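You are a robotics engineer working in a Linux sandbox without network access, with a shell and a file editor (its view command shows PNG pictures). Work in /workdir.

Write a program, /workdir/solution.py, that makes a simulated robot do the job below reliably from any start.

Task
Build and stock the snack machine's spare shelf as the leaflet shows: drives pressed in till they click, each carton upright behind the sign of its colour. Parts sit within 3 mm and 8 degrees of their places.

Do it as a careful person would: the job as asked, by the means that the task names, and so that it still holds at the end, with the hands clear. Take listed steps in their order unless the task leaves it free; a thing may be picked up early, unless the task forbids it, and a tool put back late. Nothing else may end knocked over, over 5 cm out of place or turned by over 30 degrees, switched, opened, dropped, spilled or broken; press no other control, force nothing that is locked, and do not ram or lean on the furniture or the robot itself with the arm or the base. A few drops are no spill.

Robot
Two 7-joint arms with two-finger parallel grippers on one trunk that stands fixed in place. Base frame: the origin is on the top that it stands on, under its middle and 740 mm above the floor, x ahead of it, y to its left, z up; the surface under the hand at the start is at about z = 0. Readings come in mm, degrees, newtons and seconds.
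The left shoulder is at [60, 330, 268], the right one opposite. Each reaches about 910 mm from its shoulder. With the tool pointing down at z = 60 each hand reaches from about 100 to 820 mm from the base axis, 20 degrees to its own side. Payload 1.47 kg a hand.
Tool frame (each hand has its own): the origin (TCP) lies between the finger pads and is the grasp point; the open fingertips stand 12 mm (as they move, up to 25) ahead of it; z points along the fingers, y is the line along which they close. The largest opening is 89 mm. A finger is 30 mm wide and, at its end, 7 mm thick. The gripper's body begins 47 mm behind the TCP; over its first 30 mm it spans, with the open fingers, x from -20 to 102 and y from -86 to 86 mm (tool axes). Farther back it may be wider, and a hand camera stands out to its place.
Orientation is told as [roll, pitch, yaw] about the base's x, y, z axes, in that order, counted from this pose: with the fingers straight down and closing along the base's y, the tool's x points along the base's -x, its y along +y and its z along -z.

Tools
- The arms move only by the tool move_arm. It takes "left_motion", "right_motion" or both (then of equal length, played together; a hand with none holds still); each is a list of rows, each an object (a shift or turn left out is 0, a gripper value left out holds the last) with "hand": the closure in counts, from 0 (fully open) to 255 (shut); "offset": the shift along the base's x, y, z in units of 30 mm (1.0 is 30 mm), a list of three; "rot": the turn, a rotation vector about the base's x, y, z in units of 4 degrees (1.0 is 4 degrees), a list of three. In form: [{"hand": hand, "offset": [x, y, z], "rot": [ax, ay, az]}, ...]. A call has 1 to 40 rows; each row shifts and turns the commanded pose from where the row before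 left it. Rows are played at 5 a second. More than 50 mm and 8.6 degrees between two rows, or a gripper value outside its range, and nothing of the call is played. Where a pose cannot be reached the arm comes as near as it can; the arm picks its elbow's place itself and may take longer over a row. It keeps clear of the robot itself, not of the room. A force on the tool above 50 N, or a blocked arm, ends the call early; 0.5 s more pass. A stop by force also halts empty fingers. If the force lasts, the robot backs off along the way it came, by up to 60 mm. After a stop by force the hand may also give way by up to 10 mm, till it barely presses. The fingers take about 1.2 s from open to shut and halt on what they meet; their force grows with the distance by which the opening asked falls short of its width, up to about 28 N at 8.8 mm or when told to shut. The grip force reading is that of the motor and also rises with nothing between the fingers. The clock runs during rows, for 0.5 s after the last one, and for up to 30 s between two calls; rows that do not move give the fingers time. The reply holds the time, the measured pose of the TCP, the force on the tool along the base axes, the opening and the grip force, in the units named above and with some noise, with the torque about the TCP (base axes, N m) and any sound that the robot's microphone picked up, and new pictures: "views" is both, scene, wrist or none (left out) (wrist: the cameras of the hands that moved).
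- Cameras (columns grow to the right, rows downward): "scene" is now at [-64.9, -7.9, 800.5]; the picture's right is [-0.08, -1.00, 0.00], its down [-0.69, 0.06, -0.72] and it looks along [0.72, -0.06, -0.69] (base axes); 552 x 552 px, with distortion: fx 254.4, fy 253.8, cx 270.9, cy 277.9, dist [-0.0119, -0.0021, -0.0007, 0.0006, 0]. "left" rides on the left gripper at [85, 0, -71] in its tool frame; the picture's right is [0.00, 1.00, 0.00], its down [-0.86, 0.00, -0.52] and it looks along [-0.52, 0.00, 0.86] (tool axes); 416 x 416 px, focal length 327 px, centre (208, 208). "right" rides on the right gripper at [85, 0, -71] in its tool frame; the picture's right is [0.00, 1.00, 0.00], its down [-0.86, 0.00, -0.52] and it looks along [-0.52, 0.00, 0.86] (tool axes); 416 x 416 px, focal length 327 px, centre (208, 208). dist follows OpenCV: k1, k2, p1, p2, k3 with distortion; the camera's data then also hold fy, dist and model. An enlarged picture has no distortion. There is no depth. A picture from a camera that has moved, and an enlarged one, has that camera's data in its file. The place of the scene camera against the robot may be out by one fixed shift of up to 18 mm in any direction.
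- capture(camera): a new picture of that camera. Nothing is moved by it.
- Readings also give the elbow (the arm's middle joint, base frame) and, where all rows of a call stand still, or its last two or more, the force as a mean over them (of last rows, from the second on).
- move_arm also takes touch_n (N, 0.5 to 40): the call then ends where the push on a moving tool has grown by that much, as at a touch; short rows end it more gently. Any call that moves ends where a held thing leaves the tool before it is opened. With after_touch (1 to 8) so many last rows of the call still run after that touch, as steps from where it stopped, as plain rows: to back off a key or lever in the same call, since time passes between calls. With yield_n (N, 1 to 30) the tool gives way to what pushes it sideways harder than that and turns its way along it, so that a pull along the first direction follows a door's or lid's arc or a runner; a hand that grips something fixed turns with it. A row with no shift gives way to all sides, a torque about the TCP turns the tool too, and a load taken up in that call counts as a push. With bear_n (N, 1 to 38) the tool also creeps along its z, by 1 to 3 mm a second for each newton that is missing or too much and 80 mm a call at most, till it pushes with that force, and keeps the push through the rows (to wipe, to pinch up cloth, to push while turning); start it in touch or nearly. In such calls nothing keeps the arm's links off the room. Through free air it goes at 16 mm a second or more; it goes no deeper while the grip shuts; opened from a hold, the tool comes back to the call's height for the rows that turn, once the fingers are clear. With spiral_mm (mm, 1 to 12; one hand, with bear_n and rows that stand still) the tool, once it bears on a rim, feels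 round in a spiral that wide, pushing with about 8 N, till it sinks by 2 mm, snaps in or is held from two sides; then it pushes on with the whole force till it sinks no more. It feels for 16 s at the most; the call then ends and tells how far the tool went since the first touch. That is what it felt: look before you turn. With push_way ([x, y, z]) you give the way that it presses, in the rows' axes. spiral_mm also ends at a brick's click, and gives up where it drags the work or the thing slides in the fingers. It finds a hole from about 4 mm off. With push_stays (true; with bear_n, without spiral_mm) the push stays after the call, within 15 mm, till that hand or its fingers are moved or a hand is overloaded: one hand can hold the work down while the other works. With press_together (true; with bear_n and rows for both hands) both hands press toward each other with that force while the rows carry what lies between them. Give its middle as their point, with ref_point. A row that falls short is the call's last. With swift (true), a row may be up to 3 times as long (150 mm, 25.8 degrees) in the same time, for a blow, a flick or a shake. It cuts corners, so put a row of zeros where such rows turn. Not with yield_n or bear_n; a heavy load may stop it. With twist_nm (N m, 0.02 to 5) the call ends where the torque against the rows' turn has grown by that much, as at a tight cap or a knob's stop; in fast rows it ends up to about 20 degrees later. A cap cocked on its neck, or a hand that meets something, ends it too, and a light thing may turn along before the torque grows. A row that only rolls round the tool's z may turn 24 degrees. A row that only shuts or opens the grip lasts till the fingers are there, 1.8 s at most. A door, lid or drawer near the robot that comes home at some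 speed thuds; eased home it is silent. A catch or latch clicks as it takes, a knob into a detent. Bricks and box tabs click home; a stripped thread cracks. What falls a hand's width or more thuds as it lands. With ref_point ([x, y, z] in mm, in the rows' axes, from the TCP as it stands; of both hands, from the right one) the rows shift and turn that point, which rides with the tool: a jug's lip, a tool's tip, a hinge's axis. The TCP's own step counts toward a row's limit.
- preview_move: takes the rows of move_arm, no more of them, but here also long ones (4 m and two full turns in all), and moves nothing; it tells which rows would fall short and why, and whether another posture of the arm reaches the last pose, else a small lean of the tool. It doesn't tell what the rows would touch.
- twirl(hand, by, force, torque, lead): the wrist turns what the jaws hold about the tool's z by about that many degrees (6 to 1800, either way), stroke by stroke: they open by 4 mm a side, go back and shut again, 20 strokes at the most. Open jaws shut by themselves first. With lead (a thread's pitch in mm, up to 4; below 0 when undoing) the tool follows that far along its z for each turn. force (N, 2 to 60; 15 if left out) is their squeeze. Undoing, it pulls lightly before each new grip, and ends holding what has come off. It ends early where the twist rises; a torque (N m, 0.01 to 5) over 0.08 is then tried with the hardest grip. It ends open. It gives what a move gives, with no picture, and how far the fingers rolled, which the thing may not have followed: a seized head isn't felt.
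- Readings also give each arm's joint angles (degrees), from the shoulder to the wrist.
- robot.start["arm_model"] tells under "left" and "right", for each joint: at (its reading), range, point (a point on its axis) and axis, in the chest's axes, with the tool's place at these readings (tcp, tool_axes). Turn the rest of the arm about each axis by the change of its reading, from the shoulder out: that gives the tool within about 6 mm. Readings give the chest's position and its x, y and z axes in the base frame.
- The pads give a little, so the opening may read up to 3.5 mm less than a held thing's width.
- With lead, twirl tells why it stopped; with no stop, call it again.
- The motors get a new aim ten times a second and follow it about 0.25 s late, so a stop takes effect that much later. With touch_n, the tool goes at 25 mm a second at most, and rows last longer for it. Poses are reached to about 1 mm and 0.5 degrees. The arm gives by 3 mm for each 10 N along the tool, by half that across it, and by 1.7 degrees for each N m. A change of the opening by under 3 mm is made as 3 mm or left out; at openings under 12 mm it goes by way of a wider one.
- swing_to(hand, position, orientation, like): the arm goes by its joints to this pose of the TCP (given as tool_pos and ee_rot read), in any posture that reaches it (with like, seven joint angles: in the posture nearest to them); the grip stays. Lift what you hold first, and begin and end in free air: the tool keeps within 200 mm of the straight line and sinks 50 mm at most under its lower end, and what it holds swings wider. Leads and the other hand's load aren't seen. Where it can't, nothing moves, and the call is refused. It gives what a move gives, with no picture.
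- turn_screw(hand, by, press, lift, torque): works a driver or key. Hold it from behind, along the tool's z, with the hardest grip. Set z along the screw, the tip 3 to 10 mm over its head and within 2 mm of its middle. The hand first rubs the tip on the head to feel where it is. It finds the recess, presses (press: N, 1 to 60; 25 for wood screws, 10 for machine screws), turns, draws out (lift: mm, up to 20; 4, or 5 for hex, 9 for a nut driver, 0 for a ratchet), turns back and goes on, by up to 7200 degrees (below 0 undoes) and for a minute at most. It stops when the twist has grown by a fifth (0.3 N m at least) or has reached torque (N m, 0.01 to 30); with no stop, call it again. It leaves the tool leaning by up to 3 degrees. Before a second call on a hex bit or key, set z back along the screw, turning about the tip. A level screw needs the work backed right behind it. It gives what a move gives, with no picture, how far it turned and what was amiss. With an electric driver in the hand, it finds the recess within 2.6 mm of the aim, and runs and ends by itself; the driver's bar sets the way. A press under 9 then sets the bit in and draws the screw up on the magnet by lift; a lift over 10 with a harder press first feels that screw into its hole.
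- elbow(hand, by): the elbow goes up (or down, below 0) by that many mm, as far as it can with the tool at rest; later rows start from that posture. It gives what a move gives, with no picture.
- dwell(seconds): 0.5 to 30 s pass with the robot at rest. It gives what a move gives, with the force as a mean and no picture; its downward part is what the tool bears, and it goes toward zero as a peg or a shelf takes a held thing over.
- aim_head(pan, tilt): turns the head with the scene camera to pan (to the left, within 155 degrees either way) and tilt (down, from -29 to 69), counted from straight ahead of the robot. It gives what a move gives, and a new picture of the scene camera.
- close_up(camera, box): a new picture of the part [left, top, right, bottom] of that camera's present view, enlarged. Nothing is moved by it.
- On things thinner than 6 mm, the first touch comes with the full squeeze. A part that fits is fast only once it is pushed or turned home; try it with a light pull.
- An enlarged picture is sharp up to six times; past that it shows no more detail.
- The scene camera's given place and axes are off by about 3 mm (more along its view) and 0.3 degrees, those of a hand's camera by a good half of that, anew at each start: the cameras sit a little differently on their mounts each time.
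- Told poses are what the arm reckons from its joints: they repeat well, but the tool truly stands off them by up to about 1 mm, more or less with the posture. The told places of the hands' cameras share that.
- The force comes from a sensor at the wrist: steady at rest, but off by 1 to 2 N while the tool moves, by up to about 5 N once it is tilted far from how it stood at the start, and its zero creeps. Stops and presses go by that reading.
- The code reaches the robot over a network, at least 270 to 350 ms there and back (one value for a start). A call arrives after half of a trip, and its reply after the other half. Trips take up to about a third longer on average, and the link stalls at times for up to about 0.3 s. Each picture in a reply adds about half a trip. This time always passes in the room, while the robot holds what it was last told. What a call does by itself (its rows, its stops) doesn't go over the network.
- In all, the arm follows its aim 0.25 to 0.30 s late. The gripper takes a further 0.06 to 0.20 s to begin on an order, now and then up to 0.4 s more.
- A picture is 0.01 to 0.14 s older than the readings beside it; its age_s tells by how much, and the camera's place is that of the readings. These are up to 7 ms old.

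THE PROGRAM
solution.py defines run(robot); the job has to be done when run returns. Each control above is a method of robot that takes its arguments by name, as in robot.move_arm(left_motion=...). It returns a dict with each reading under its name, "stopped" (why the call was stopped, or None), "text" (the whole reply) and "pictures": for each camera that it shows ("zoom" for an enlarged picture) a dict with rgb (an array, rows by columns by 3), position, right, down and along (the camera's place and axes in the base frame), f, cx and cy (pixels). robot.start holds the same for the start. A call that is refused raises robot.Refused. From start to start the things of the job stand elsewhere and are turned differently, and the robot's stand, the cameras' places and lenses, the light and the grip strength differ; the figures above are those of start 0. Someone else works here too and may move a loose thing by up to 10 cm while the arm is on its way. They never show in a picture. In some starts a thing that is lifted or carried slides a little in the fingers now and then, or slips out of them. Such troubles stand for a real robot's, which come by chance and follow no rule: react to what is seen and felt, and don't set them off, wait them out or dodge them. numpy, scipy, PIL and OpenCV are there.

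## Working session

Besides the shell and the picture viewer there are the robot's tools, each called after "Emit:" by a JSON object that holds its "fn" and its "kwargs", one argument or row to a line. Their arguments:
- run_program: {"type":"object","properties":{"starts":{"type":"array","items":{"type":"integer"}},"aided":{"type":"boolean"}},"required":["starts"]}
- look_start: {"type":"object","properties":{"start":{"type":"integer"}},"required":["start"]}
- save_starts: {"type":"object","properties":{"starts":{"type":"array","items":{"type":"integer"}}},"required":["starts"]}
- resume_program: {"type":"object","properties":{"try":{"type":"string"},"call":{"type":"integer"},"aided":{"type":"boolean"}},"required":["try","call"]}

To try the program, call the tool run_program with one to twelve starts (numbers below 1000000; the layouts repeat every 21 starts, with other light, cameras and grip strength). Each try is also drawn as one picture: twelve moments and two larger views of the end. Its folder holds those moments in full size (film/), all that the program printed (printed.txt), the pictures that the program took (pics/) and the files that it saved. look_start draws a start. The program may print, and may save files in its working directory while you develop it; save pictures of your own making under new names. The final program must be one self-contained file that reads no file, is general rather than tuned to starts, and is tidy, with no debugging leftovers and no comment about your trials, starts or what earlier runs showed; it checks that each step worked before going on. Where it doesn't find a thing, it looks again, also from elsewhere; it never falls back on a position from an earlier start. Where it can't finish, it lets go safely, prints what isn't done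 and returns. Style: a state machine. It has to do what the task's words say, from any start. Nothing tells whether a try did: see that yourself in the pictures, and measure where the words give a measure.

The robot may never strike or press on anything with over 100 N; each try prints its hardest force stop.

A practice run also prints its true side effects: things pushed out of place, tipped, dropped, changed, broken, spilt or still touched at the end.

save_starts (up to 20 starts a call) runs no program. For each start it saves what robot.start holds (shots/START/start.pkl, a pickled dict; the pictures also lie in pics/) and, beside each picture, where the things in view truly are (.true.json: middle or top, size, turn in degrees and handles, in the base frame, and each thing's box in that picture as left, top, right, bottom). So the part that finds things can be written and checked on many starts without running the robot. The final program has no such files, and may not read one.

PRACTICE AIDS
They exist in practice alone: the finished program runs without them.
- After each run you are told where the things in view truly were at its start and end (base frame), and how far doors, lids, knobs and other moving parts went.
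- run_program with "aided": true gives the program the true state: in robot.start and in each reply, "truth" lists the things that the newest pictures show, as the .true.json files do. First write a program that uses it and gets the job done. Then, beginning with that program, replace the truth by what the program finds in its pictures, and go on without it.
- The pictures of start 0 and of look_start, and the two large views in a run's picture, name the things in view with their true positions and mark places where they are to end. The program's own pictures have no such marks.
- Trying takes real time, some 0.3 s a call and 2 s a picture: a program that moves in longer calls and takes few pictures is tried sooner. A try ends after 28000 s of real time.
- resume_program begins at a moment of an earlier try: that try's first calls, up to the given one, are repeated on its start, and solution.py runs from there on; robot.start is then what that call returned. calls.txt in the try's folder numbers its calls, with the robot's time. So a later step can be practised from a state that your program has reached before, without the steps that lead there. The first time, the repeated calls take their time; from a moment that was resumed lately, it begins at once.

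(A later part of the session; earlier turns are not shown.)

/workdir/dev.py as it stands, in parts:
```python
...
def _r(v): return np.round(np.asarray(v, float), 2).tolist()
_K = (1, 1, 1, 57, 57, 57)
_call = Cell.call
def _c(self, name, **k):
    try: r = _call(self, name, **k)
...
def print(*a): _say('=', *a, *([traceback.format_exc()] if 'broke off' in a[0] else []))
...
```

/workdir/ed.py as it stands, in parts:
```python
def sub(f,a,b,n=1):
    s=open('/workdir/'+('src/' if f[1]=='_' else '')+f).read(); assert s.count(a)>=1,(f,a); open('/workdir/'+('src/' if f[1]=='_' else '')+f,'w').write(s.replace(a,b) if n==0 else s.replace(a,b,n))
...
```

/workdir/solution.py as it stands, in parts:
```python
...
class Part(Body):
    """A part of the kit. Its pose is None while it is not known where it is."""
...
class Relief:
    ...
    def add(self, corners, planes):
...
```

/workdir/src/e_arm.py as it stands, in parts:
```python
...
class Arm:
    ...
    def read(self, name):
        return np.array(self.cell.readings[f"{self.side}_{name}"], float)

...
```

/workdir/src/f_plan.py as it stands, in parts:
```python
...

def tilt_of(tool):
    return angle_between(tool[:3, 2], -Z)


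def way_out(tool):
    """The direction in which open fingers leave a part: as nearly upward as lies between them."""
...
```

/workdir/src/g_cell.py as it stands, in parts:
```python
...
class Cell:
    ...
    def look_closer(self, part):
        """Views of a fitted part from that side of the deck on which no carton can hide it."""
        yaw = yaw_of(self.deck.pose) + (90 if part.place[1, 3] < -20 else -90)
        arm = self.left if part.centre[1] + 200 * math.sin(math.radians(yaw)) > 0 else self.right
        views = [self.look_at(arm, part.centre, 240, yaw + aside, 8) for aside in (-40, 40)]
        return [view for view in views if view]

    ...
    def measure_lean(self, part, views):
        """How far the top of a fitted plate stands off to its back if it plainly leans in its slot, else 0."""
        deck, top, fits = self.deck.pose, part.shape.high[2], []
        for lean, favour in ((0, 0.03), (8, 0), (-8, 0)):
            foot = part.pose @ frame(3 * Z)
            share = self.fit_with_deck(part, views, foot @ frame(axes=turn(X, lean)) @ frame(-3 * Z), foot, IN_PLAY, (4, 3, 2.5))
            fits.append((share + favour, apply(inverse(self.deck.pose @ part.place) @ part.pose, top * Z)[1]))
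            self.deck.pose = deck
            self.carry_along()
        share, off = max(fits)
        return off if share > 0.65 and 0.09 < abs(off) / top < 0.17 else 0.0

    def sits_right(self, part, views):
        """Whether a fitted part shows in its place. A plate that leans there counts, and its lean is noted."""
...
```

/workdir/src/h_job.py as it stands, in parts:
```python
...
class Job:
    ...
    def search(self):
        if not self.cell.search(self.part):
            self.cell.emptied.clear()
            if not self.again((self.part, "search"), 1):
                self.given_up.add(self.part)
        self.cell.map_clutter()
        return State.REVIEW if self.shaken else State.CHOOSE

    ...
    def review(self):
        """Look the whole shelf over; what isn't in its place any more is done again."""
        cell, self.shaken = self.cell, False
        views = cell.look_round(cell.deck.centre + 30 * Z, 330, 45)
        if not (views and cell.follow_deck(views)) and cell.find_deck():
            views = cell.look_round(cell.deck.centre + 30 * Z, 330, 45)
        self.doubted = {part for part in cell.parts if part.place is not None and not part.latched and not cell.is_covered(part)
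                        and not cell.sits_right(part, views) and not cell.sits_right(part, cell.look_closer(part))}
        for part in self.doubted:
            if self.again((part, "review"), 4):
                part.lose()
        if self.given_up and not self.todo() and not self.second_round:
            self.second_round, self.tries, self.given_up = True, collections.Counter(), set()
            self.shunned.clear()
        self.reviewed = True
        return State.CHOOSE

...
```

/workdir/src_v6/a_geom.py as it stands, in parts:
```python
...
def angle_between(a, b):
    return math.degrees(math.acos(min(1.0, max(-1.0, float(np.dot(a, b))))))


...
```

Emit:
{"fn": "run_program", "kwargs": {
  "starts": [127,137,140,141,143,144],
  "aided": true
}}

```text
start 127: the program ran to its end; ended at 1371 s after 646 calls; force stops 0; side effects: none; picture: runs/031_start127/film.png
truly, at the start (base frame, mm): snack shelf deck middle [502.0, 7.0, 10.0], turned 9.0 degrees; lane divider middle [420.0, -365.0, 32.0], turned 90.0 degrees; lane divider middle [420.0, -305.0, 32.0], turned 90.0 degrees; lane divider middle [420.0, -245.0, 32.0], turned 90.0 degrees; lane divider middle [420.0, -185.0, 32.0], turned 90.0 degrees; front guard middle [540.0, -275.0, 25.0], turned 90.0 degrees; blue lane sign middle [600.0, -190.0, 22.0], turned 90.0 degrees; red lane sign middle [600.0, -360.0, 22.0], turned 90.0 degrees; green lane sign middle [600.0, -275.0, 22.0], turned 90.0 degrees; orange snack pusher middle [460.0, 248.0, 39.0], turned -115.0 degrees; blue snack carton middle [395.0, 420.0, 56.0], turned 90.0 degrees; orange snack pusher middle [504.0, 335.0, 39.0], turned 90.0 degrees; red snack carton middle [395.0, 250.0, 56.0], turned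 90.0 degrees; orange snack pusher middle [506.0, 421.0, 39.0], turned -53.0 degrees; green snack carton middle [395.0, 335.0, 56.0], turned 90.0 degrees; lane drive middle [590.0, 250.0, 28.0], turned 90.0 degrees
truly, at the end (base frame, mm): snack shelf deck middle [502.0, 7.0, 10.0], turned 9.0 degrees; lane divider middle [541.0, 26.0, 31.0], turned 9.0 degrees; lane divider middle [629.0, 40.0, 31.0], turned -171.0 degrees; lane divider middle [458.0, 13.0, 31.0], turned -171.0 degrees; lane divider middle [375.0, 1.0, 31.0], turned -171.0 degrees; front guard middle [512.0, -55.0, 24.0], turned -172.0 degrees; blue lane sign middle [432.0, -93.0, 21.0], turned -171.0 degrees; red lane sign middle [516.0, -80.0, 21.0], turned 8.0 degrees; green lane sign middle [600.0, -67.0, 21.0], turned -172.0 degrees; orange snack pusher middle [587.0, 17.0, 38.0], turned 8.0 degrees; blue snack carton middle [425.0, -45.0, 55.0], turned 9.0 degrees; orange snack pusher middle [503.0, 4.0, 38.0], turned 9.0 degrees; red snack carton middle [507.0, -33.0, 55.0], turned 9.0 degrees; orange snack pusher middle [418.0, -9.0, 38.0], turned 8.0 degrees; green snack carton middle [590.0, -20.0, 55.0], turned 9.0 degrees; lane drive middle [493.0, 70.0, 27.0], turned -171.0 degrees
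[1364 #645] = the shelf is built and stocked {'GRASP': 23, 'SEARCH': 4, 'LOST': 3, 'STRAIGHTEN': 2} [ 1.7 59.1] [74.1 75.7] 26

start 137: the program ran to its end; ended at 1695 s after 784 calls; force stops 0; side effects: none; picture: runs/031_start137/film.png
truly, at the start (base frame, mm): snack shelf deck middle [532.0, -21.0, 10.0], turned -86.0 degrees; lane divider middle [420.0, -415.0, 32.0], turned 90.0 degrees; lane divider middle [420.0, -355.0, 32.0], turned 90.0 degrees; lane divider middle [420.0, -295.0, 32.0], turned 90.0 degrees; lane divider middle [420.0, -235.0, 32.0], turned 90.0 degrees; front guard middle [540.0, -325.0, 25.0], turned 90.0 degrees; blue lane sign middle [600.0, -240.0, 22.0], turned 90.0 degrees; red lane sign middle [600.0, -410.0, 22.0], turned 90.0 degrees; green lane sign middle [600.0, -325.0, 22.0], turned 90.0 degrees; orange snack pusher middle [535.0, 213.0, 39.0], turned 88.0 degrees; blue snack carton middle [409.0, 385.0, 56.0], turned 1.0 degrees; orange snack pusher middle [504.0, 285.0, 39.0], turned 90.0 degrees; red snack carton middle [395.0, 200.0, 56.0], turned 90.0 degrees; orange snack pusher middle [444.0, 310.0, 39.0], turned 88.0 degrees; green snack carton middle [395.0, 285.0, 56.0], turned 90.0 degrees; lane drive middle [592.0, 217.0, 23.0], turned -177.0 degrees
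truly, at the end (base frame, mm): snack shelf deck middle [532.0, -21.0, 10.0], turned -86.0 degrees; lane divider middle [542.0, 22.0, 31.0], turned 94.0 degrees; lane divider middle [535.0, 107.0, 31.0], turned -85.0 degrees; lane divider middle [549.0, -63.0, 31.0], turned 94.0 degrees; lane divider middle [555.0, -149.0, 31.0], turned 94.0 degrees; front guard middle [470.0, -27.0, 24.0], turned 94.0 degrees; blue lane sign middle [438.0, 56.0, 21.0], turned -85.0 degrees; red lane sign middle [445.0, -27.0, 21.0], turned 94.0 degrees; green lane sign middle [451.0, -113.0, 21.0], turned 94.0 degrees; orange snack pusher middle [530.0, -22.0, 38.0], turned -86.0 degrees; blue snack carton middle [485.0, 61.0, 55.0], turned 94.0 degrees; orange snack pusher middle [536.0, -106.0, 38.0], turned -86.0 degrees; red snack carton middle [491.0, -25.0, 55.0], turned -85.0 degrees; orange snack pusher middle [524.0, 63.0, 38.0], turned -86.0 degrees; green snack carton middle [497.0, -110.0, 55.0], turned 95.0 degrees; lane drive middle [602.0, -101.0, 27.0], turned -86.0 degrees
[1683 #783] = the shelf is built and stocked {'GRASP': 27, 'LOST': 5, 'SEARCH': 7, 'NUDGE': 2, 'STRAIGHTEN': 2} [72.6 69.2] [ 3.5 62. ] 21

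start 140: the program ran to its end; ended at 1340 s after 629 calls; force stops 0; side effects: none; picture: runs/031_start140/film.png
truly, at the start (base frame, mm): snack shelf deck middle [589.0, -77.0, 10.0], turned 99.0 degrees; lane divider middle [420.0, -465.0, 32.0], turned 90.0 degrees; lane divider middle [420.0, -405.0, 32.0], turned 90.0 degrees; lane divider middle [420.0, -345.0, 32.0], turned 90.0 degrees; lane divider middle [420.0, -285.0, 32.0], turned 90.0 degrees; front guard middle [540.0, -375.0, 25.0], turned 90.0 degrees; blue lane sign middle [600.0, -290.0, 22.0], turned 90.0 degrees; red lane sign middle [600.0, -460.0, 22.0], turned 90.0 degrees; green lane sign middle [600.0, -375.0, 22.0], turned 90.0 degrees; orange snack pusher middle [512.0, 175.0, 39.0], turned -45.0 degrees; blue snack carton middle [395.0, 320.0, 56.0], turned 90.0 degrees; orange snack pusher middle [529.0, 245.0, 39.0], turned 5.0 degrees; red snack carton middle [395.0, 150.0, 56.0], turned 90.0 degrees; orange snack pusher middle [509.0, 389.0, 35.0], turned 0.0 degrees; green snack carton middle [395.0, 235.0, 56.0], turned 90.0 degrees; lane drive middle [594.0, 169.0, 23.0], turned 179.0 degrees
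truly, at the end (base frame, mm): snack shelf deck middle [589.0, -77.0, 10.0], turned 99.0 degrees; lane divider middle [583.0, -121.0, 31.0], turned 99.0 degrees; lane divider middle [557.0, 46.0, 31.0], turned 99.0 degrees; lane divider middle [595.0, -205.0, 31.0], turned 99.0 degrees; lane divider middle [570.0, -37.0, 31.0], turned 99.0 degrees; front guard middle [651.0, -68.0, 24.0], turned -81.0 degrees; blue lane sign middle [689.0, -148.0, 21.0], turned 99.0 degrees; green lane sign middle [663.0, 20.0, 21.0], turned -81.0 degrees; orange snack pusher middle [579.0, 7.0, 38.0], turned 98.0 degrees; blue snack carton middle [641.0, -154.0, 55.0], turned -82.0 degrees; orange snack pusher middle [591.0, -77.0, 38.0], turned 99.0 degrees; red snack carton middle [628.0, -71.0, 55.0], turned -81.0 degrees; orange snack pusher middle [604.0, -161.0, 38.0], turned 99.0 degrees; green snack carton middle [615.0, 12.0, 55.0], turned 98.0 degrees; lane drive middle [539.0, -171.0, 27.0], turned 99.0 degrees; lane drive middle [513.0, -3.0, 27.0], turned 99.0 degrees
[1326 #627] = the shelf is built and stocked {'GRASP': 22, 'SEARCH': 4, 'LOST': 3, 'STRAIGHTEN': 3} [ 61.3 105.2] [18.4 60.4] 27

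start 141: the program ran to its end; ended at 1481 s after 736 calls; force stops 0; side effects: none; picture: runs/031_start141/film.png
truly, at the start (base frame, mm): snack shelf deck middle [501.0, 171.0, 10.0], turned 4.0 degrees; lane divider middle [420.0, -265.0, 32.0], turned 90.0 degrees; lane divider middle [420.0, -205.0, 32.0], turned 90.0 degrees; lane divider middle [420.0, -145.0, 32.0], turned 90.0 degrees; lane divider middle [420.0, -85.0, 32.0], turned 90.0 degrees; front guard middle [540.0, -175.0, 25.0], turned 90.0 degrees; blue lane sign middle [600.0, -90.0, 22.0], turned 90.0 degrees; red lane sign middle [600.0, -260.0, 22.0], turned 90.0 degrees; green lane sign middle [600.0, -175.0, 22.0], turned 90.0 degrees; orange snack pusher middle [519.0, 355.0, 39.0], turned -76.0 degrees; blue snack carton middle [377.0, 524.0, 56.0], turned 87.0 degrees; orange snack pusher middle [502.0, 489.0, 39.0], turned 42.0 degrees; red snack carton middle [395.0, 350.0, 56.0], turned 90.0 degrees; orange snack pusher middle [509.0, 593.0, 35.0], turned -39.0 degrees; green snack carton middle [388.0, 442.0, 56.0], turned 10.0 degrees; lane drive middle [590.0, 350.0, 28.0], turned 90.0 degrees
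truly, at the end (base frame, mm): snack shelf deck middle [501.0, 171.0, 10.0], turned 4.0 degrees; lane divider middle [458.0, 181.0, 31.0], turned -176.0 degrees; lane divider middle [627.0, 193.0, 31.0], turned -176.0 degrees; lane divider middle [545.0, 187.0, 31.0], turned 4.0 degrees; lane divider middle [373.0, 174.0, 31.0], turned -175.0 degrees; front guard middle [506.0, 108.0, 24.0], turned -176.0 degrees; blue lane sign middle [424.0, 77.0, 21.0], turned -175.0 degrees; red lane sign middle [508.0, 84.0, 21.0], turned -176.0 degrees; green lane sign middle [593.0, 90.0, 21.0], turned 4.0 degrees; orange snack pusher middle [502.0, 168.0, 38.0], turned 5.0 degrees; blue snack carton middle [420.0, 124.0, 55.0], turned 4.0 degrees; orange snack pusher middle [417.0, 162.0, 38.0], turned 5.0 degrees; red snack carton middle [503.0, 131.0, 55.0], turned -176.0 degrees; orange snack pusher middle [586.0, 174.0, 38.0], turned 5.0 degrees; green snack carton middle [590.0, 137.0, 55.0], turned 4.0 degrees; lane drive middle [581.0, 241.0, 27.0], turned -176.0 degrees
[1472 #734] = the shelf is built and stocked {'GRASP': 25, 'SEARCH': 8, 'LOST': 6, 'STRAIGHTEN': 1} [ 2.2 60.3] [ 75.  107.2] 45

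start 143: the program ran to its end; ended at 2008 s after 920 calls; force stops 0; side effects: none; picture: runs/031_start143/film.png
truly, at the start (base frame, mm): snack shelf deck middle [453.0, -64.0, 10.0], turned 90.0 degrees; lane divider middle [420.0, -465.0, 32.0], turned 90.0 degrees; lane divider middle [420.0, -405.0, 32.0], turned 90.0 degrees; lane divider middle [420.0, -345.0, 32.0], turned 90.0 degrees; lane divider middle [420.0, -285.0, 32.0], turned 90.0 degrees; front guard middle [540.0, -375.0, 25.0], turned 90.0 degrees; blue lane sign middle [600.0, -290.0, 22.0], turned 90.0 degrees; red lane sign middle [600.0, -460.0, 22.0], turned 90.0 degrees; green lane sign middle [600.0, -375.0, 22.0], turned 90.0 degrees; orange snack pusher middle [643.0, 43.0, 31.0], turned -131.0 degrees; blue snack carton middle [402.0, 310.0, 56.0], turned -13.0 degrees; orange snack pusher middle [464.0, 236.0, 39.0], turned 92.0 degrees; red snack carton middle [395.0, 150.0, 56.0], turned 90.0 degrees; orange snack pusher middle [497.0, 348.0, 39.0], turned 94.0 degrees; green snack carton middle [395.0, 235.0, 56.0], turned 90.0 degrees; lane drive middle [606.0, 137.0, 23.0], turned 152.0 degrees
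truly, at the end (base frame, mm): snack shelf deck middle [453.0, -64.0, 10.0], turned 90.0 degrees; lane divider middle [440.0, -107.0, 31.0], turned 90.0 degrees; lane divider middle [440.0, 64.0, 31.0], turned -90.0 degrees; lane divider middle [440.0, -192.0, 31.0], turned 90.0 degrees; lane divider middle [441.0, -22.0, 31.0], turned 89.0 degrees; front guard middle [516.0, -64.0, 24.0], turned -90.0 degrees; blue lane sign middle [541.0, -150.0, 21.0], turned 89.0 degrees; red lane sign middle [541.0, -65.0, 21.0], turned 89.0 degrees; green lane sign middle [542.0, 20.0, 21.0], turned -90.0 degrees; orange snack pusher middle [455.0, -65.0, 38.0], turned 90.0 degrees; blue snack carton middle [491.0, -150.0, 55.0], turned -90.0 degrees; orange snack pusher middle [455.0, -149.0, 38.0], turned 90.0 degrees; red snack carton middle [493.0, -64.0, 55.0], turned 90.0 degrees; orange snack pusher middle [456.0, 21.0, 38.0], turned 92.0 degrees; green snack carton middle [493.0, 20.0, 55.0], turned 90.0 degrees; lane drive middle [389.0, -149.0, 27.0], turned -90.0 degrees
[1993 #919] = the shelf is built and stocked {'GRASP': 29, 'SEARCH': 4, 'LOST': 3, 'STRAIGHTEN': 5} [63.8 70.2] [ 1.5 60.7] 43

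start 144: the program ran to its end; ended at 2018 s after 912 calls; force stops 0; side effects: none; picture: runs/031_start144/film.png
truly, at the start (base frame, mm): snack shelf deck middle [506.0, -93.0, 10.0], turned -7.0 degrees; lane divider middle [420.0, -465.0, 32.0], turned 90.0 degrees; lane divider middle [420.0, -405.0, 32.0], turned 90.0 degrees; lane divider middle [420.0, -345.0, 32.0], turned 90.0 degrees; lane divider middle [420.0, -285.0, 32.0], turned 90.0 degrees; front guard middle [540.0, -375.0, 25.0], turned 90.0 degrees; blue lane sign middle [600.0, -290.0, 22.0], turned 90.0 degrees; red lane sign middle [600.0, -460.0, 22.0], turned 90.0 degrees; green lane sign middle [600.0, -375.0, 22.0], turned 90.0 degrees; orange snack pusher middle [657.0, 185.0, 35.0], turned 46.0 degrees; blue snack carton middle [393.0, 293.0, 56.0], turned 88.0 degrees; orange snack pusher middle [477.0, 231.0, 39.0], turned 151.0 degrees; red snack carton middle [388.0, 123.0, 56.0], turned 88.0 degrees; orange snack pusher middle [495.0, 324.0, 39.0], turned 93.0 degrees; green snack carton middle [390.0, 208.0, 56.0], turned 88.0 degrees; lane drive middle [583.0, 117.0, 28.0], turned 88.0 degrees
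truly, at the end (base frame, mm): snack shelf deck middle [506.0, -93.0, 10.0], turned -7.0 degrees; lane divider middle [382.0, -65.0, 31.0], turned -7.0 degrees; lane divider middle [552.0, -85.0, 31.0], turned -7.0 degrees; lane divider middle [635.0, -94.0, 31.0], turned -6.0 degrees; lane divider middle [466.0, -74.0, 31.0], turned -7.0 degrees; front guard middle [499.0, -155.0, 24.0], turned 173.0 degrees; blue lane sign middle [412.0, -171.0, 21.0], turned -7.0 degrees; red lane sign middle [496.0, -180.0, 21.0], turned -7.0 degrees; green lane sign middle [581.0, -190.0, 21.0], turned -7.0 degrees; orange snack pusher middle [590.0, -105.0, 38.0], turned -7.0 degrees; blue snack carton middle [416.0, -123.0, 55.0], turned -6.0 degrees; orange snack pusher middle [506.0, -95.0, 38.0], turned -7.0 degrees; red snack carton middle [499.0, -133.0, 55.0], turned 173.0 degrees; orange snack pusher middle [421.0, -86.0, 38.0], turned -6.0 degrees; green snack carton middle [585.0, -142.0, 55.0], turned 173.0 degrees; lane drive middle [429.0, -19.0, 27.0], turned -7.0 degrees
[2012 #911] = the shelf is built and stocked {'GRASP': 29, 'SEARCH': 14, 'LOST': 8, 'PUT_BACK': 1, 'NUDGE': 5, 'STRAIGHTEN': 2} [ 3.3 59.6] [ 1.8 60.8] 36
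```

```bash
cd /workdir; python3 ev.py 031 1200; grep -h "REFUSED\|broke off\|MAKEWAY" runs/031*/log.txt | cut -c1-200; for d in runs/030_start* runs/031_start*; do echo -n "$d: "; python3 - $d <<'E'
import sys,re
L=open(sys.argv[1]+'/log.txt').read().split('\n')
i=max(k for k,l in enumerate(L) if 'REVIEW > CHOOSE' in l); j=max(k for k,l in enumerate(L[:i]) if '> REVIEW' in l)
print([(m[1],m[2],m[3]) for l in L[j:i] if (m:=re.search(r'sits_right r\d+ ([a-z ]+) (?:True|False).*tilt (\d+) .*lean (\S+)',l)) and (2<int(m[2])<178 or m[3]!='0.0')])
E
done
```

```text
start127 | drive nograsp125 S ..| drive/stage ...| pusher inj S | pusher/relay ok .| divider leaned ok | divider leaned ok ...| luesign inj S | luesign leaned ok STR>REL996 ok .| dcarton inj S STR>REL1139 ok | dcarton/stage ..| ncarton ok sits?1340 sits?1354
start137 | drive inj S | drive/stage ..| drive/stage | drive/stage .| pusher inj S | pusher/relay ok | pusher SLIP583 inj S .| pusher inj S | pusher/relay ok | divider leaned ok ...| guard leaned ok .| eensign inj S NUDGE1148 S NUDGE1191 S | eensign/relay leaned ok STR>REL1317 ok ...| ncarton ok sits?1519 MW+1538 | ncarton/stage sits?1584 STR>REL1619 ok .
start140 ..| drive/stage .| pusher noconf301 S ..| pusher noconf413 .| divider inj S .| divider leaned ok STR>REL638 ok ..| guard leaned ok STR>REL830 ok ..| eensign leaned ok STR>REL1035 ok | ncarton inj TRAYMOVED1078 S | ncarton/stage ..| ecarton inj TRAYMOVED1267 S .
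start141 | drive nograsp122 S | drive SLIP165 S ..| drive/stage SLIP299 short301 S | drive/stage | drive SLIP391 S .| pusher noconf501 S | pusher inj S | pusher/relay ok ..| divider inj alignlost761 S ..| divider leaned ok .| guard leaned ok STR>REL1129 ok .....| ncarton inj S | ncarton ok sits?1447 sits?1462
start143 ..| drive/stage ...| pusher noconf365 S ...| divider inj alignlost579 S | divider noconf632 | divider leaned ok | divider inj S | divider/relay ok | guard leaned ok STR>REL972 ok .| eensign inj alignlost1077 S STR>REL1149 ok | eensign leaned ok STR>REL1241 ok STR>REL1266 ok | redsign miss ok ..| ecarton ok sits?1473 MW+1487 | ecarton/stage | ecarton ok STR>REL1629 ok MW+1633 | ecarton/stage | ecarton ok MW+1754 | ecarton/stage | ecarton ok MW+1878 | ecarton/stage .
start144 ..| drive nograsp214 TRAYMOVED229 S ..| pusher SLIP360 S ...| divider SLIP544 S | divider/relay liftlost587 back587 SLIP588 S NUDGE636 S NUDGE680 S NUDGE724 S NUDGE769 S NUDGE815 S | divider/relay inj hand_overlost871 S | divider/relay leaned ok ...| redsign inj S | redsign/relay ok | luesign leaned ok STR>REL1365 ok .| dcarton inj TRAYMOVED1469 S | dcarton/stage | dcarton SLIP1535 TRAYMOVED1550 S STR>REL1586 ok .| ecarton inj S sits?1710 | ecarton/stage sits?1795 | ecarton/stage .| ncarton ok sits?1955 sits?1974 sits?1984 sits?1999
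[1538 #718]   MAKEWAY guard righting True green carton cpu 0
[1487 #704]   MAKEWAY blue sign righting True blue carton cpu 1
[1633 #766]   MAKEWAY blue sign righting True blue carton cpu 1
[1754 #819]   MAKEWAY blue sign righting True blue carton cpu 1
[1878 #871]   MAKEWAY blue sign righting True blue carton cpu 1
runs/030_start120: [('divider', '5', '0.0')]
runs/030_start121: []
runs/030_start126: []
runs/030_start127: []
runs/030_start136: []
runs/030_start137: []
runs/030_start138: []
runs/030_start139: [('divider', '5', '0.0')]
runs/031_start127: [('divider', '7', '0.0'), ('divider', '4', '0.0')]
runs/031_start137: [('divider', '4', '0.0')]
runs/031_start140: []
runs/031_start141: [('divider', '6', '0.0')]
runs/031_start143: [('blue sign', '0', '2.7')]
runs/031_start144: [('divider', '5', '0.0')]
```

```bash
cd /workdir; grep -h "sits_right.*False" runs/03[01]*/log.txt | sed -E 's/ +/ /g' | cut -c1-170; echo; grep -h "blue sign" runs/031_start143/log.txt | grep sits_right | sed -E 's/ +/ /g' | cut -c1-170; echo; grep -h "MOVED" runs/03[01]*/log.txt | sed -E 's/ +/ /g'
```

```text
[1400 #668] sits_right r187 green sign False 0.45 off [ 0. 0.2 -0. -0.1 0. -0.3] | err [-0.2 0.9 -0.3] tilt 0 yaw 4.0 lean 0.0
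[1464 #697] sits_right r207 green sign False 0.45 off [ 0. 0.2 -0. -0.3 0. 0. ] | err [-0.1 0.2 -0.3] tilt 0 yaw 4.0 lean 0.0
[1551 #735] sits_right r232 green sign False 0.35 off [-0.2 -0.1 -0. 0. 0. 0. ] | err [-0.1 0.3 -0.3] tilt 0 yaw 4.0 lean 0.0
[1549 #745] sits_right r224 blue sign False 0.1 off [ 0.1 -0.1 -0. -0. 0.1 0. ] | err [ 1.5 -0.1 -0.3] tilt 0 yaw -103.0 lean 0.0
[1684 #782] sits_right r215 guard False 0.09 off [ 0.2 0.7 0. -0. 0.1 -0.1] | err [ 0.6 -2.3 -0.4] tilt 9 yaw -86.0 lean 0.0
[1702 #786] sits_right r216 guard False 0.66 off [ 0.7 3.7 0. -1.3 0.1 0. ] | err [ 0.4 -2.3 -0.4] tilt 9 yaw -86.0 lean 0.0
[1340 #637] sits_right r177 red sign False 0.5 off [ 0. 0.4 -0. -0.1 0. 0.2] | err [-0.8 -0.2 -0.3] tilt 0 yaw 8.0 lean 0.0
[1354 #641] sits_right r179 green sign False 0.53 off [ 0. -0.7 0. 0.1 0. -0.4] | err [ 0.7 0.4 -0.3] tilt 0 yaw -172.0 lean 0.0
[1519 #714] sits_right r181 guard False 0.35 off [-0.4 -1.2 -0. 0.4 0.4 1.3] | err [-0.3 2.5 -0.4] tilt 9 yaw 94.0 lean 0.0
[1584 #742] sits_right r202 red sign False 0.35 off [-0.1 -0.4 -0. 0.1 -0.1 0.2] | err [-1.2 1.5 -0.4] tilt 0 yaw 94.0 lean 0.0
[1447 #725] sits_right r190 red sign False 0.48 off [-0.1 0.9 0. -1. 0. -0. ] | err [ 0. 2.3 -0.3] tilt 0 yaw -176.0 lean 0.0
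[1462 #730] sits_right r192 green sign False 0.3 off [-0.4 0.2 0. 0. 0. -0.2] | err [-0.2 -1.8 -0.3] tilt 0 yaw 4.0 lean 0.0
[1473 #700] sits_right r219 red sign False 0.3 off [-0.1 0.1 -0. -0.1 0.1 0.1] | err [-0.1 -1.1 -0.3] tilt 0 yaw 89.0 lean 0.0
[1710 #791] sits_right r241 red sign False 0.5 off [ 0.1 -0.2 -0. 0.3 0. 0.1] | err [ 0. -0.2 -0.3] tilt 0 yaw -7.0 lean 0.0
[1795 #823] sits_right r259 red sign False 0.5 off [-0. -0.2 -0. 0.3 -0. 0.1] | err [ 0.1 -0.3 -0.3] tilt 0 yaw -7.0 lean 0.0
[1955 #894] sits_right r290 guard False 0.35 off [ 0.2 -0.2 -0. 0.2 0. -0.2] | err [ 0.4 -0.4 -0.3] tilt 0 yaw 173.0 lean 0.0
[1974 #899] sits_right r292 red sign False 0.5 off [ 0. -0.1 -0. 0.5 0. 0. ] | err [ 0.3 -0.5 -0.3] tilt 0 yaw -7.0 lean 0.0
[1984 #903] sits_right r294 green sign False 0.2 off [ 0.1 -0.4 -0. -0.3 -0. 0. ] | err [-0.7 0.6 -0.3] tilt 0 yaw -7.0 lean 0.0
[1999 #907] sits_right r296 blue sign False 0.15 off [ 0. -0.1 -0. -0.4 0. 0.3] | err [-0.9 1.3 -0.3] tilt 0 yaw -7.0 lean 0.0

[1023 #485] sits_right r138 blue sign True 0.98 off [ 0.2 -0. -0.7 0.2 -1.1 0.1] | err [-0.5 -0.3 -0.4] tilt 0 yaw 89.0 lean 0.0
[1128 #530] sits_right r152 blue sign True 0.92 off [ 0.1 0.7 -0.2 -0.3 -0.9 -0.1] | err [-0.2 -0.5 -0.3] tilt 0 yaw 89.0 lean 0.0
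[1221 #574] sits_right r173 blue sign True 0.92 off [ 0.2 0.8 -0.2 -0.3 -1. -0.4] | err [-0.5 -0.7 -0.3] tilt 0 yaw 89.0 lean 0.0
[1487 #704] sits_right r222 blue sign True 0.55 off [ 0.1 0.5 -0.1 -0.2 0.2 0.2] | err [-0.2 -0.5 -0.3] tilt 0 yaw 89.0 lean 2.8
[1526 #724] sits_right r240 blue sign True 0.89 off [ 0.2 1. -0.2 -0.4 -0.7 -0.3] | err [-0.1 -0.7 -0.3] tilt 0 yaw 89.0 lean 0.0
[1606 #756] sits_right r261 blue sign True 0.55 off [ 0.1 0.6 -0.1 -0.2 0.2 0.2] | err [ 0.1 -0.7 -0.3] tilt 0 yaw 89.0 lean 2.6
[1684 #790] sits_right r283 blue sign True 0.9 off [ 0.2 0.8 -0.2 -0.3 -0.8 0. ] | err [-0.1 -0.5 -0.3] tilt 0 yaw 89.0 lean 0.0
[1754 #819] sits_right r304 blue sign True 0.88 off [ 0.1 1.1 -0.1 -0.3 -0. -0. ] | err [-0.1 -0.9 -0.3] tilt 0 yaw 89.0 lean 2.7
[1803 #839] sits_right r322 blue sign True 0.96 off [ 0.2 0.7 -0.2 -0.3 -0.6 -0.3] | err [-0.1 -0.9 -0.3] tilt 0 yaw 89.0 lean 0.0
[1878 #871] sits_right r343 blue sign True 0.55 off [ 0.1 0.7 -0.1 -0.3 0.3 0.3] | err [ 0.2 -0.8 -0.3] tilt 0 yaw 89.0 lean 2.7
[1927 #891] sits_right r361 blue sign True 0.9 off [ 0.3 0.8 -0.2 -0.3 -0.7 -0.2] | err [ 0.2 -0.4 -0.2] tilt 0 yaw 89.0 lean 0.0
[1993 #919] sits_right r382 blue sign True 1.0 off [ 0.1 1. -0.1 -0.4 0.2 0.2] | err [-0.2 -0.6 -0.2] tilt 0 yaw 89.0 lean 2.7

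[729 #357] trays [-0.1 -0.1 -0. ] [-0.4 2.6 -0.5] MOVED
[2690 #1286] trays [ 0.1 -0.4 0.1] [-1.6 -1. 0.3] MOVED
[1078 #513] trays [-3.2 -0.1 -0.1] [ 0. -0.4 0.1] MOVED
[1267 #599] trays [ 3.1 -0. 0.2] [ 0. 0.1 -0. ] MOVED
[229 #103] trays [-0. -0. 0.1] [2.8 0. 0.3] MOVED
[1469 #681] trays [-4.4 0. -0. ] [ 0.1 0.1 -0. ] MOVED
[1550 #722] trays [ 4.2 -0.2 0.1] [-0.1 -0.2 0.1] MOVED
```

```bash
cd /workdir; python3 - <<'E'
from ed import *
sub('g_cell.py','share > 0.65 and 0.09 < abs(off) / top < 0.17','share > 0.65 and max(2.9, 0.09 * top) < abs(off) < 0.17 * top')
sub('h_job.py','''                        and not cell.sits_right(part, views) and not cell.sits_right(part, cell.look_closer(part))}''',
'''                        and (not cell.sits_right(part, views) or part.lean) and not cell.sits_right(part, cell.look_closer(part))}''')
E
./mk.sh; python3 -c "import solution"; cat src/a_geom.py | head -60; awk 'length>132{print FILENAME": "FNR": "length}' src/*.py; grep -n -i -E "open\(|pickle|truth|start [0-9]|trial|earlier run|debug|TODO" solution.py | grep -v "todo" ; python3 - <<'E'
import ast,re,collections
s=open('/workdir/solution.py').read(); t=ast.parse(s)
names=set()
for n in ast.walk(t):
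    if isinstance(n,(ast.FunctionDef,ast.ClassDef)): names.add(n.name)
    if isinstance(n,ast.Name) and isinstance(n.ctx,ast.Store) and n.id.isupper(): names.add(n.id)
    if isinstance(n,ast.Attribute) and isinstance(n.ctx,ast.Store): names.add(n.attr)
    if isinstance(n,ast.alias): names.add((n.asname or n.name).split('.')[0])
print([n for n in sorted(names) if len(re.findall(r'\b'+n+r'\b',s))<2])
E
```

```text
import collections
import copy
import enum
import functools
import itertools
import math

import cv2
import numpy as np
from scipy.ndimage import maximum_filter1d
from scipy.spatial import ConvexHull
from scipy.spatial.distance import cdist
from scipy.spatial.transform import Rotation

# ---------------------------------------------------------------- poses (4 x 4, mm)

X, Y, Z = np.eye(3)
DOWN = np.diag([-1.0, 1.0, -1.0])


def turn(axis, degrees):
    """Rotation matrix about a unit axis."""
    return cv2.Rodrigues(np.asarray(axis, float) * math.radians(degrees))[0]


def frame(place=(0, 0, 0), axes=None):
    pose = np.eye(4)
    pose[:3, 3] = place
    if axes is not None:
        pose[:3, :3] = axes
    return pose


def flat(x, y, z, yaw):
    return frame((x, y, z), turn(Z, yaw))


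def inverse(pose):
    return frame(-pose[:3, :3].T @ pose[:3, 3], pose[:3, :3].T)


def apply(pose, points):
    return np.asarray(points, float) @ pose[:3, :3].T + pose[:3, 3]


def shifted(pose, by):
    return frame(pose[:3, 3] + by, pose[:3, :3])


def nudged(pose, step):
    """The pose after a small step (shift, rotation vector in radians) along its own axes."""
    return pose @ frame(step[:3], cv2.Rodrigues(np.asarray(step[3:6], float))[0])


def rotvec(axes):
    return Rotation.from_matrix(axes).as_rotvec()


def angle_of(axes):
    return math.degrees(math.acos(min(1.0, max(-1.0, (np.trace(axes[:3, :3]) - 1) / 2))))
src/d_find.py: 367: 137
src/g_cell.py: 357: 133
1239:    trial = poses(8)
1240:    turning = 8 * max(angle_of(a[:3, :3].T @ b[:3, :3]) for a, b in zip(trial, trial[1:]))
['align', 'carry_over', 'check', 'choose', 'count_parts', 'finish', 'grasp', 'hand_over', 'insert', 'let_go', 'lost', 'press_home', 'put_back', 'read_leaflet', 'release', 'tilt_of']
```

```bash
cd /workdir; python3 - <<'E'
from ed import *
sub('f_plan.py','''def tilt_of(tool):
    return angle_between(tool[:3, 2], -Z)


''','')
sub('dev.py','''_K = (1, 1, 1, 57, 57, 57)
''','''_K = (1, 1, 1, 57, 57, 57)
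def tilt_of(tool): return angle_between(tool[:3, 2], -Z)
''')
sub('e_arm.py','trial','sample',0)
sub('a_geom.py','import collections\n','''"""Builds and stocks the snack machine's spare shelf.

Things are found by fitting models of them to the pictures, a planner picks an arm and a hold for each part, and the
state machine `Job` fits the parts in the leaflet's order: drives, pushers, dividers, guard, signs, cartons.
"""

import collections
''')
E
./mk.sh; sed -n 367p src/d_find.py; sed -n 357p src/g_cell.py; cat src/d_find.py | sed -n 1,460p | cut -c1-140 | head -250
```

```text
        breadth = np.abs(sides[:, 0, 0] * sides[:, 1, 1] - sides[:, 0, 1] * sides[:, 1, 0]) / np.linalg.norm(sides[:, 0], axis=1).clip(1)
                missing = [Part(part.kind, part.colour, slot) for part in self.parts if part.kind.name == name and part.pose is None]

# ---------------------------------------------------------------- finding and fitting

def spread(x, y, z, roll, pitch, yaw):
    """Standard deviations of a pose, from mm and degrees."""
    return np.array([x, y, z, *np.radians([roll, pitch, yaw])])


LYING_FLAT = spread(20, 20, 0.02, 0.005, 0.005, 10)
LYING_LEVEL = spread(20, 20, 0.5, 0.01, 0.01, 10)
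LYING_ANYHOW = spread(20, 20, 3, 10, 10, 15)
IN_SLOT = spread(1.5, 1.5, 2, 3, 3, 1)
IN_FINGERS = spread(4, 0.4, 4, 0.5, 5, 0.5)
ON_MOUNT = spread(2.5, 2.5, 4, 0.4, 0.4, 0.4)
ON_HEAD = spread(15, 15, 15, 0.4, 0.4, 0.4)
VIEW_DRIFT = spread(0.8, 0.8, 0.8, 0.01, 0.01, 0.01)
ATTITUDES = Rotation.random(5000, 0).as_matrix()


def difference(pose, other, about):
    """The shift and turn, in the frame `about`, that take `other` to `pose`."""
    step = inverse(about) @ pose @ inverse(other) @ about
    return np.concatenate([step[:3, 3], cv2.Rodrigues(step[:3, :3])[0][:, 0]])


def adjust(unknowns, outlines, scale):
    """Move bodies and camera mounts so that the outlines meet the edges that were found for them.

    Each unknown is (body or camera, the pose it is expected at, frame of its spread, its spread).
    """
    size = 6 * len(unknowns)
    for _ in range(5):
        matrix, vector = np.zeros((size, size)), np.zeros(size)
        for body, outline in outlines:
            misses = outline.misses(body.pose)
            slopes = np.zeros((len(misses), size))
            for index, (thing, _, about, _) in enumerate(unknowns):
                if thing is body:
                    slopes[:, 6 * index:6 * index + 6] = outline.slopes(body.pose, about)
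                elif thing is outline.view.camera:
                    slopes[:, 6 * index:6 * index + 6] = -outline.slopes(body.pose, outline.view.told)
            weights = outline.weights(misses, scale) / max(1.0, len(misses) / 60)
            weighted = slopes.T * weights
            matrix += weighted @ slopes
            vector += weighted @ misses
        for index, (thing, expected, about, deviation) in enumerate(unknowns):
            rows = np.arange(6 * index, 6 * index + 6)
            matrix[rows, rows] += deviation ** -2
            vector[rows] += difference(thing.mount if isinstance(thing, Camera) else thing.pose, expected, about) / deviation ** 2
        for step, (thing, _, about, _) in zip(-np.linalg.solve(matrix, vector).reshape(-1, 6), unknowns):
            if isinstance(thing, Camera):
                thing.mount = nudged(about, step) @ thing.mount
            else:
                thing.pose = nudged(about, step) @ inverse(about) @ thing.pose


def drifting(views):
    """Copies of views that may each be a little off, and the unknowns for that."""
    views = [copy.copy(view) for view in views]
    for view in views:
        view.camera = copy.copy(view.camera)
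    return views, [(view.camera, view.camera.mount, np.eye(4), VIEW_DRIFT) for view in views]


def fit(body, views, others, deviation, about=None, spans=(6, 4, 2.5), drift=False):
    """Refine a body's pose on the edges in these views; gives the share of its outline that was found."""
    views, unknowns = drifting(views) if drift else (views, [])
    unknowns.append((body, body.pose, frame(body.centre) if about is None else about, deviation))
    spacing = 6 if body.shape.radius > 140 else 3
    for span in spans:
        outlines = [Outline(view, body, others, spacing).search(span) for view in views]
        adjust(unknowns, [(body, outline) for outline in outlines], span / 2.5)
    found = np.concatenate([outline.agreement(body.pose) for outline in outlines])
    return float(found.sum()) / max(len(found), 20)


def calibrate(camera, deviation, views, deck, deck_deviation, others, tools=()):
    """Fit a camera's mount and the deck together; for a hand camera, its open fingertips help."""
    unknowns = [(deck, deck.pose, frame(deck.centre), deck_deviation), (camera, camera.mount, np.eye(4), deviation)]
    fingers = [(Body(FINGERTIPS, tool), view) for tool, view in zip(tools, views)]
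    for span, finger_span in ((6, 0), (4, 0), (3, 7), (2.5, 4), (2, 2)):
        outlines = [(deck, Outline(view, deck, others, 6).search(span)) for view in views]
        outlines += [(body, Outline(view, body, [], 3).search(finger_span)) for body, view in fingers if finger_span]
        adjust(unknowns, outlines, max(span, finger_span) / 2.5)
    return float(np.concatenate([outline.agreement(body.pose) for body, outline in outlines]).mean())


def spins(first, last, step):
    return [turn(Z, yaw) for yaw in np.arange(first, last, step)]


def resting(shape, axes, x, y, level):
    """The pose of a shape that lies with these axes on this level, its middle over (x, y)."""
    middle = axes @ shape.centre
    return frame((x - middle[0], y - middle[1], level - (shape.vertices @ axes[2]).min()), axes)


def open_labels(view, known, colour=None):
    """A view's labels, less the floor and what known bodies account for; a part of this colour may lie over those."""
    labels, covered = view.labels.copy(), view.cover(known, grow=1)
    if colour in LABELS:
        covered &= (labels != LABELS.index(colour)) | view.cover([body for body in known if colour in body.shape.materials], grow=1)
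    labels[view.cover(view.extra, grow=6) | covered | ~view.cover([TABLE])] = LABELS.index("hidden")
    return labels


def shadow_of(shape, pose, eye, level, corner, size, grain):
    """The materials of a shape, as the eye sees them against a level plane."""
    canvas = np.zeros((size, size), np.uint8)
    pieces = [apply(pose, corners) for corners in shape.corners]
    order = range(len(pieces)) if len(pieces) > 5 else np.argsort([-np.linalg.norm(p.mean(0) - eye) for p in pieces])
    for index in order:
        rays = pieces[index] - eye
        spots = eye[:2] + rays[:, :2] * (level - eye[2]) / np.minimum(rays[:, 2:], -1)
        paint(canvas, np.clip((spots - corner) / grain, -2000, 2000), MATERIAL[shape.materials[index]] + 1)
    return canvas


def matches(shape, attitudes, sights, seed, reach, grain):
    """For each attitude, the place within reach of the seed where the shape suits the labels best.

    Sights are pairs of a view and its labels. Gives (area in mm2 that speaks for it, pose), best first.
    """
    steps = np.round(np.broadcast_to(reach, 2) / grain).astype(int)
    poses = [resting(shape, axes, *seed) for axes in attitudes]
    scores = np.zeros((len(poses), 2 * steps[1] + 1, 2 * steps[0] + 1), np.float32)
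    for view, labels in sights:
        middle = np.mean([apply(pose, shape.centre) for pose in poses], axis=0)
        rays = np.vstack([apply(pose, shape.vertices) for pose in poses[::3]]) - view.origin
        spots = view.origin[:2] + rays[:, :2] * (middle[2] - view.origin[2]) / np.minimum(rays[:, 2:], -1)
        half = math.ceil(min(np.abs(spots - middle[:2]).max(), 3 * shape.radius) / grain) + 1
        grid = np.stack(np.meshgrid(*[middle[k] + grain * np.arange(-half - steps[k], half + steps[k] + 1) for k in (0, 1)],
                                    middle[2:]), -1)[:, :, 0]
        pixels = np.float32(view.project(grid))
        evidence = {name: cv2.remap(cv2.blur(SUPPORT[name][labels], (2, 2)), pixels[..., 0] + 0.5, pixels[..., 1] + 0.5,
                                    cv2.INTER_LINEAR) for name in set(shape.materials)}
        for score, pose in zip(scores, poses):
            canvas = shadow_of(shape, pose, view.origin, middle[2], middle[:2] - half * grain, 2 * half + 1, grain)
            for name, values in evidence.items():
                score += cv2.matchTemplate(values, np.float32(canvas == MATERIAL[name] + 1), cv2.TM_CCORR)
    found = []
    for score, pose in zip(scores, poses):
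        row, column = np.unravel_index(np.argmax(score), score.shape)
        found.append((float(score[row, column]) * grain ** 2, shifted(pose, (*((column, row) - steps) * grain, 0))))
    return sorted(found, key=lambda match: -match[0])


def support_for(body, sights):
    """The area (mm2) of a body's silhouettes that the labels speak for, and their whole area in sight."""
    score = area = 0.0
    for view, labels in sights:
        canvas = np.zeros(labels.shape, np.uint8)
        pieces = [apply(body.pose, corners) for corners in body.shape.corners]
        for index in np.argsort([-np.linalg.norm(piece.mean(0) - view.origin) for piece in pieces]):
            paint(canvas, np.clip(view.project(pieces[index]), -4000, 4000), index + 1)
        pixel = (view.local(body.centre)[2] / view.f) ** 2
        for index, name in enumerate(body.shape.materials):
            under = labels[(canvas == index + 1) & (labels != LABELS.index("hidden"))]
            score, area = score + pixel * SUPPORT[name][under].sum(), area + pixel * len(under)
    return score, area


def blobs(sights, label, height, least):
    """Where the patches with this label lie, if at this height; the largest first."""
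    found = []
    for view, labels in sights:
        mask = cv2.morphologyEx(np.uint8(labels == LABELS.index(label)), cv2.MORPH_OPEN, np.ones((3, 3), np.uint8))
        _, _, stats, centres = cv2.connectedComponentsWithStats(mask)
        for pixels, centre in zip(stats[1:, cv2.CC_STAT_AREA], centres[1:]):
            place = view.on_level(centre, height)
            area = pixels * (view.local(place)[2] / view.f) ** 2
            if least < area < 20000 and np.all((place[:2] > WORKTOP[0]) & (place[:2] < WORKTOP[1])):
                found.append((area, place))
    return [place for _, place in sorted(found, key=lambda blob: -blob[0])]


def level_at(bodies, x, y):
    """Height of the table, tray or deck floor at this place."""
    level = 0.0
    for body in bodies:
        local = apply(inverse(body.pose), (x, y, 0))
        if body.shape.radius > 140 and body.shape.high[2] < 30 and np.all(np.abs(local[:2] - body.shape.centre[:2])
                                                                          < body.shape.high[:2] - body.shape.centre[:2]):
            level = max(level, body.shape.piece_high[0, 2])
    return level


def clearance(part, others):
    """How far a part is from the nearest other body, up to 6 mm; negative if it reaches into one."""
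    points = apply(part.pose, part.shape.skin)
    return min(body.shape.gap(apply(inverse(body.pose), points), 6) for body in others)


def surround(feet, middle, slack):
    """Whether these points of support lie round a middle, or within this slack of that."""
    return len(feet) > 0 and cv2.pointPolygonTest(cv2.convexHull(np.float32(feet[:, :2])), middle[:2], True) > -slack


def is_borne(part, others):
    """Whether a part could lie so: not deep in anything, and with something to rest on under its middle or either side."""
    points = apply(part.pose, part.shape.skin)
    feet = points[points[:, 2] - Relief(others).under(points, 4) < 5]
    return surround(feet, part.centre, 10) and clearance(part, others) > -4.5


def lift_clear(part, others):
    """Raise a part by the little that it seems to reach into what it lies on."""
    for rise in (0, 1, 2, 3):
        if clearance(Body(part.shape, shifted(part.pose, rise * Z)), others) > -0.3:
            part.pose = shifted(part.pose, rise * Z)
            break


def laid_level(part, others):
    """The pose, if there is one near the part's own, in which it would rest level on what is under it."""
    shape = part.shape
    axes = min((aligning(part.pose[:3, :3] @ rest[2], Z) for rest in part.kind.rests + [ON_BACK, ON_SIDES[1]]), key=angle_of)
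    pose = resting(shape, axes @ part.pose[:3, :3], *part.centre[:2], 0)
    level = level_at(others, *part.centre[:2])
    if part.kind.thin and abs(pose[2, 1]) > 0.9:
        points = apply(pose, np.clip(shape.skin, shape.low + (4, 0, 4), shape.high - (4, 0, 4)))
        heights = Relief(others).under(points, 1)
        level = heights.max()
        if not surround(points[heights > level - 0.7], part.centre, 0):
            return None
    pose = shifted(pose, level * Z)
    near = angle_of(axes) < 15 and abs(part.vertices[:, 2].min() - level) < 7
    return pose if near and (angle_of(axes) < 6 or clearance(Body(shape, pose), others) > -3) else None


def settle(part, views, others):
    """Fit a loose part; if it comes out nearly level on its support, lay it level. Gives the share of outline found."""
    share = fit(part, views, others, LYING_ANYHOW, spans=(7, 5, 3, 2), drift=True)
    free, level = part.pose, laid_level(part, others)
    if level is not None:
        sunk, part.pose = clearance(part, others) < -2.5, level
        level_share = fit(part, views, others, LYING_LEVEL, spans=(7, 4, 2) if sunk else (3, 2), drift=True)
        if level_share > share - (0.2 if part.kind.thin or sunk else 0.08 if angle_of(inverse(free) @ level) < 6 else 0.02):
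            part.pose = shifted(part.pose, Z * (apply(level, part.shape.centre) - part.centre))
            return level_share
        part.pose = free
    lift_clear(part, others)
    return share


def tangent_planes(part, view, labels, seed):
    """Planes through the eye, as outward normals, that touch the patch of the part's colour at the seed."""
    mask = cv2.morphologyEx(np.uint8(SUPPORT[part.colour][labels] > 0.9), cv2.MORPH_OPEN, np.ones((3, 3), np.uint8))
    patches = cv2.connectedComponents(mask)[1]
    pixels = np.argwhere(mask)[:, ::-1]
```

```bash
cd /workdir; python3 - <<'E'
from ed import *
sub('d_find.py','''        breadth = np.abs(sides[:, 0, 0] * sides[:, 1, 1] - sides[:, 0, 1] * sides[:, 1, 0]) / np.linalg.norm(sides[:, 0], axis=1).clip(1)''',
'''        area = np.abs(sides[:, 0, 0] * sides[:, 1, 1] - sides[:, 0, 1] * sides[:, 1, 0])
        breadth = area / np.linalg.norm(sides[:, 0], axis=1).clip(1)''')
sub('g_cell.py','''                missing = [Part(part.kind, part.colour, slot) for part in self.parts if part.kind.name == name and part.pose is None]''',
'''                missing = [Part(part.kind, part.colour, slot) for part in self.parts
                           if part.kind.name == name and part.pose is None]''')
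E
sed -n 352,380p src/d_find.py; ./mk.sh; python3 -c "import solution"; grep -c "development\|_say" solution.py; rm -rf src_v7; cp -r src src_v7; md5sum solution.py; df -h /workdir | tail -1
```

```text
        return self.view.rays(ends[chosen])

    def read(self, layers, pixels, *layer):
        cells = np.clip(pixels + 0.5, 0, self.view.size - 1).astype(np.int32)
        return layers[(*layer, cells[..., 1], cells[..., 0])] * self.view.inside(pixels)

    def score(self, centres, lengths, heights):
        """How well rectangles, given by their middles and half sides, suit the picture."""
        signs = np.array([(-1, -1), (1, -1), (1, 1), (-1, 1)])
        corners = self.view.project(centres[:, None] + signs[:, :1] * lengths[:, None] + signs[:, 1:] * heights[:, None])
        sides = np.roll(corners, -1, 1) - corners
        points = corners[:, :, None] + sides[:, :, None] * np.linspace(0.1, 0.9, 8)[:, None]
        outline = self.read(self.edges, points, self.bin_of(sides)[..., None]).mean(2) @ (0.3, 0.2, 0.3, 0.2)
        spots = np.array([((1 - a) * (1 - b), a * (1 - b), a * b, (1 - a) * b)
                          for a in np.linspace(0.08, 0.92, 7) for b in (0.25, 0.5, 0.75)])
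        area = np.abs(sides[:, 0, 0] * sides[:, 1, 1] - sides[:, 0, 1] * sides[:, 1, 0])
        breadth = area / np.linalg.norm(sides[:, 0], axis=1).clip(1)
        return outline + self.read(self.face, spots @ corners).mean(1) * np.clip((breadth - 6) / 12, 0, 1)


def edges_in_space(first, second):
    """The lines, as pairs of end points, on which the straight edges of two views meet just over the table."""
    for a, b in itertools.product(first.lines(45), second.lines(45)):
        normals = [unit(np.cross(*rays)) for rays in (a, b)]
        if np.linalg.norm(np.cross(*normals)) > 0.08:
            along, gap = unit(np.cross(*normals)), second.view.origin - first.view.origin
            ends = np.vstack([first.view.origin + a * (gap @ normals[1] / (a @ normals[1]))[:, None],
                              second.view.origin - b * (gap @ normals[0] / (b @ normals[0]))[:, None]])
            at = ends @ along
0
551d289fba368f4d98ebea1b70b8e698  solution.py
/dev/vda        252G  9.9G   72G  13% /
```

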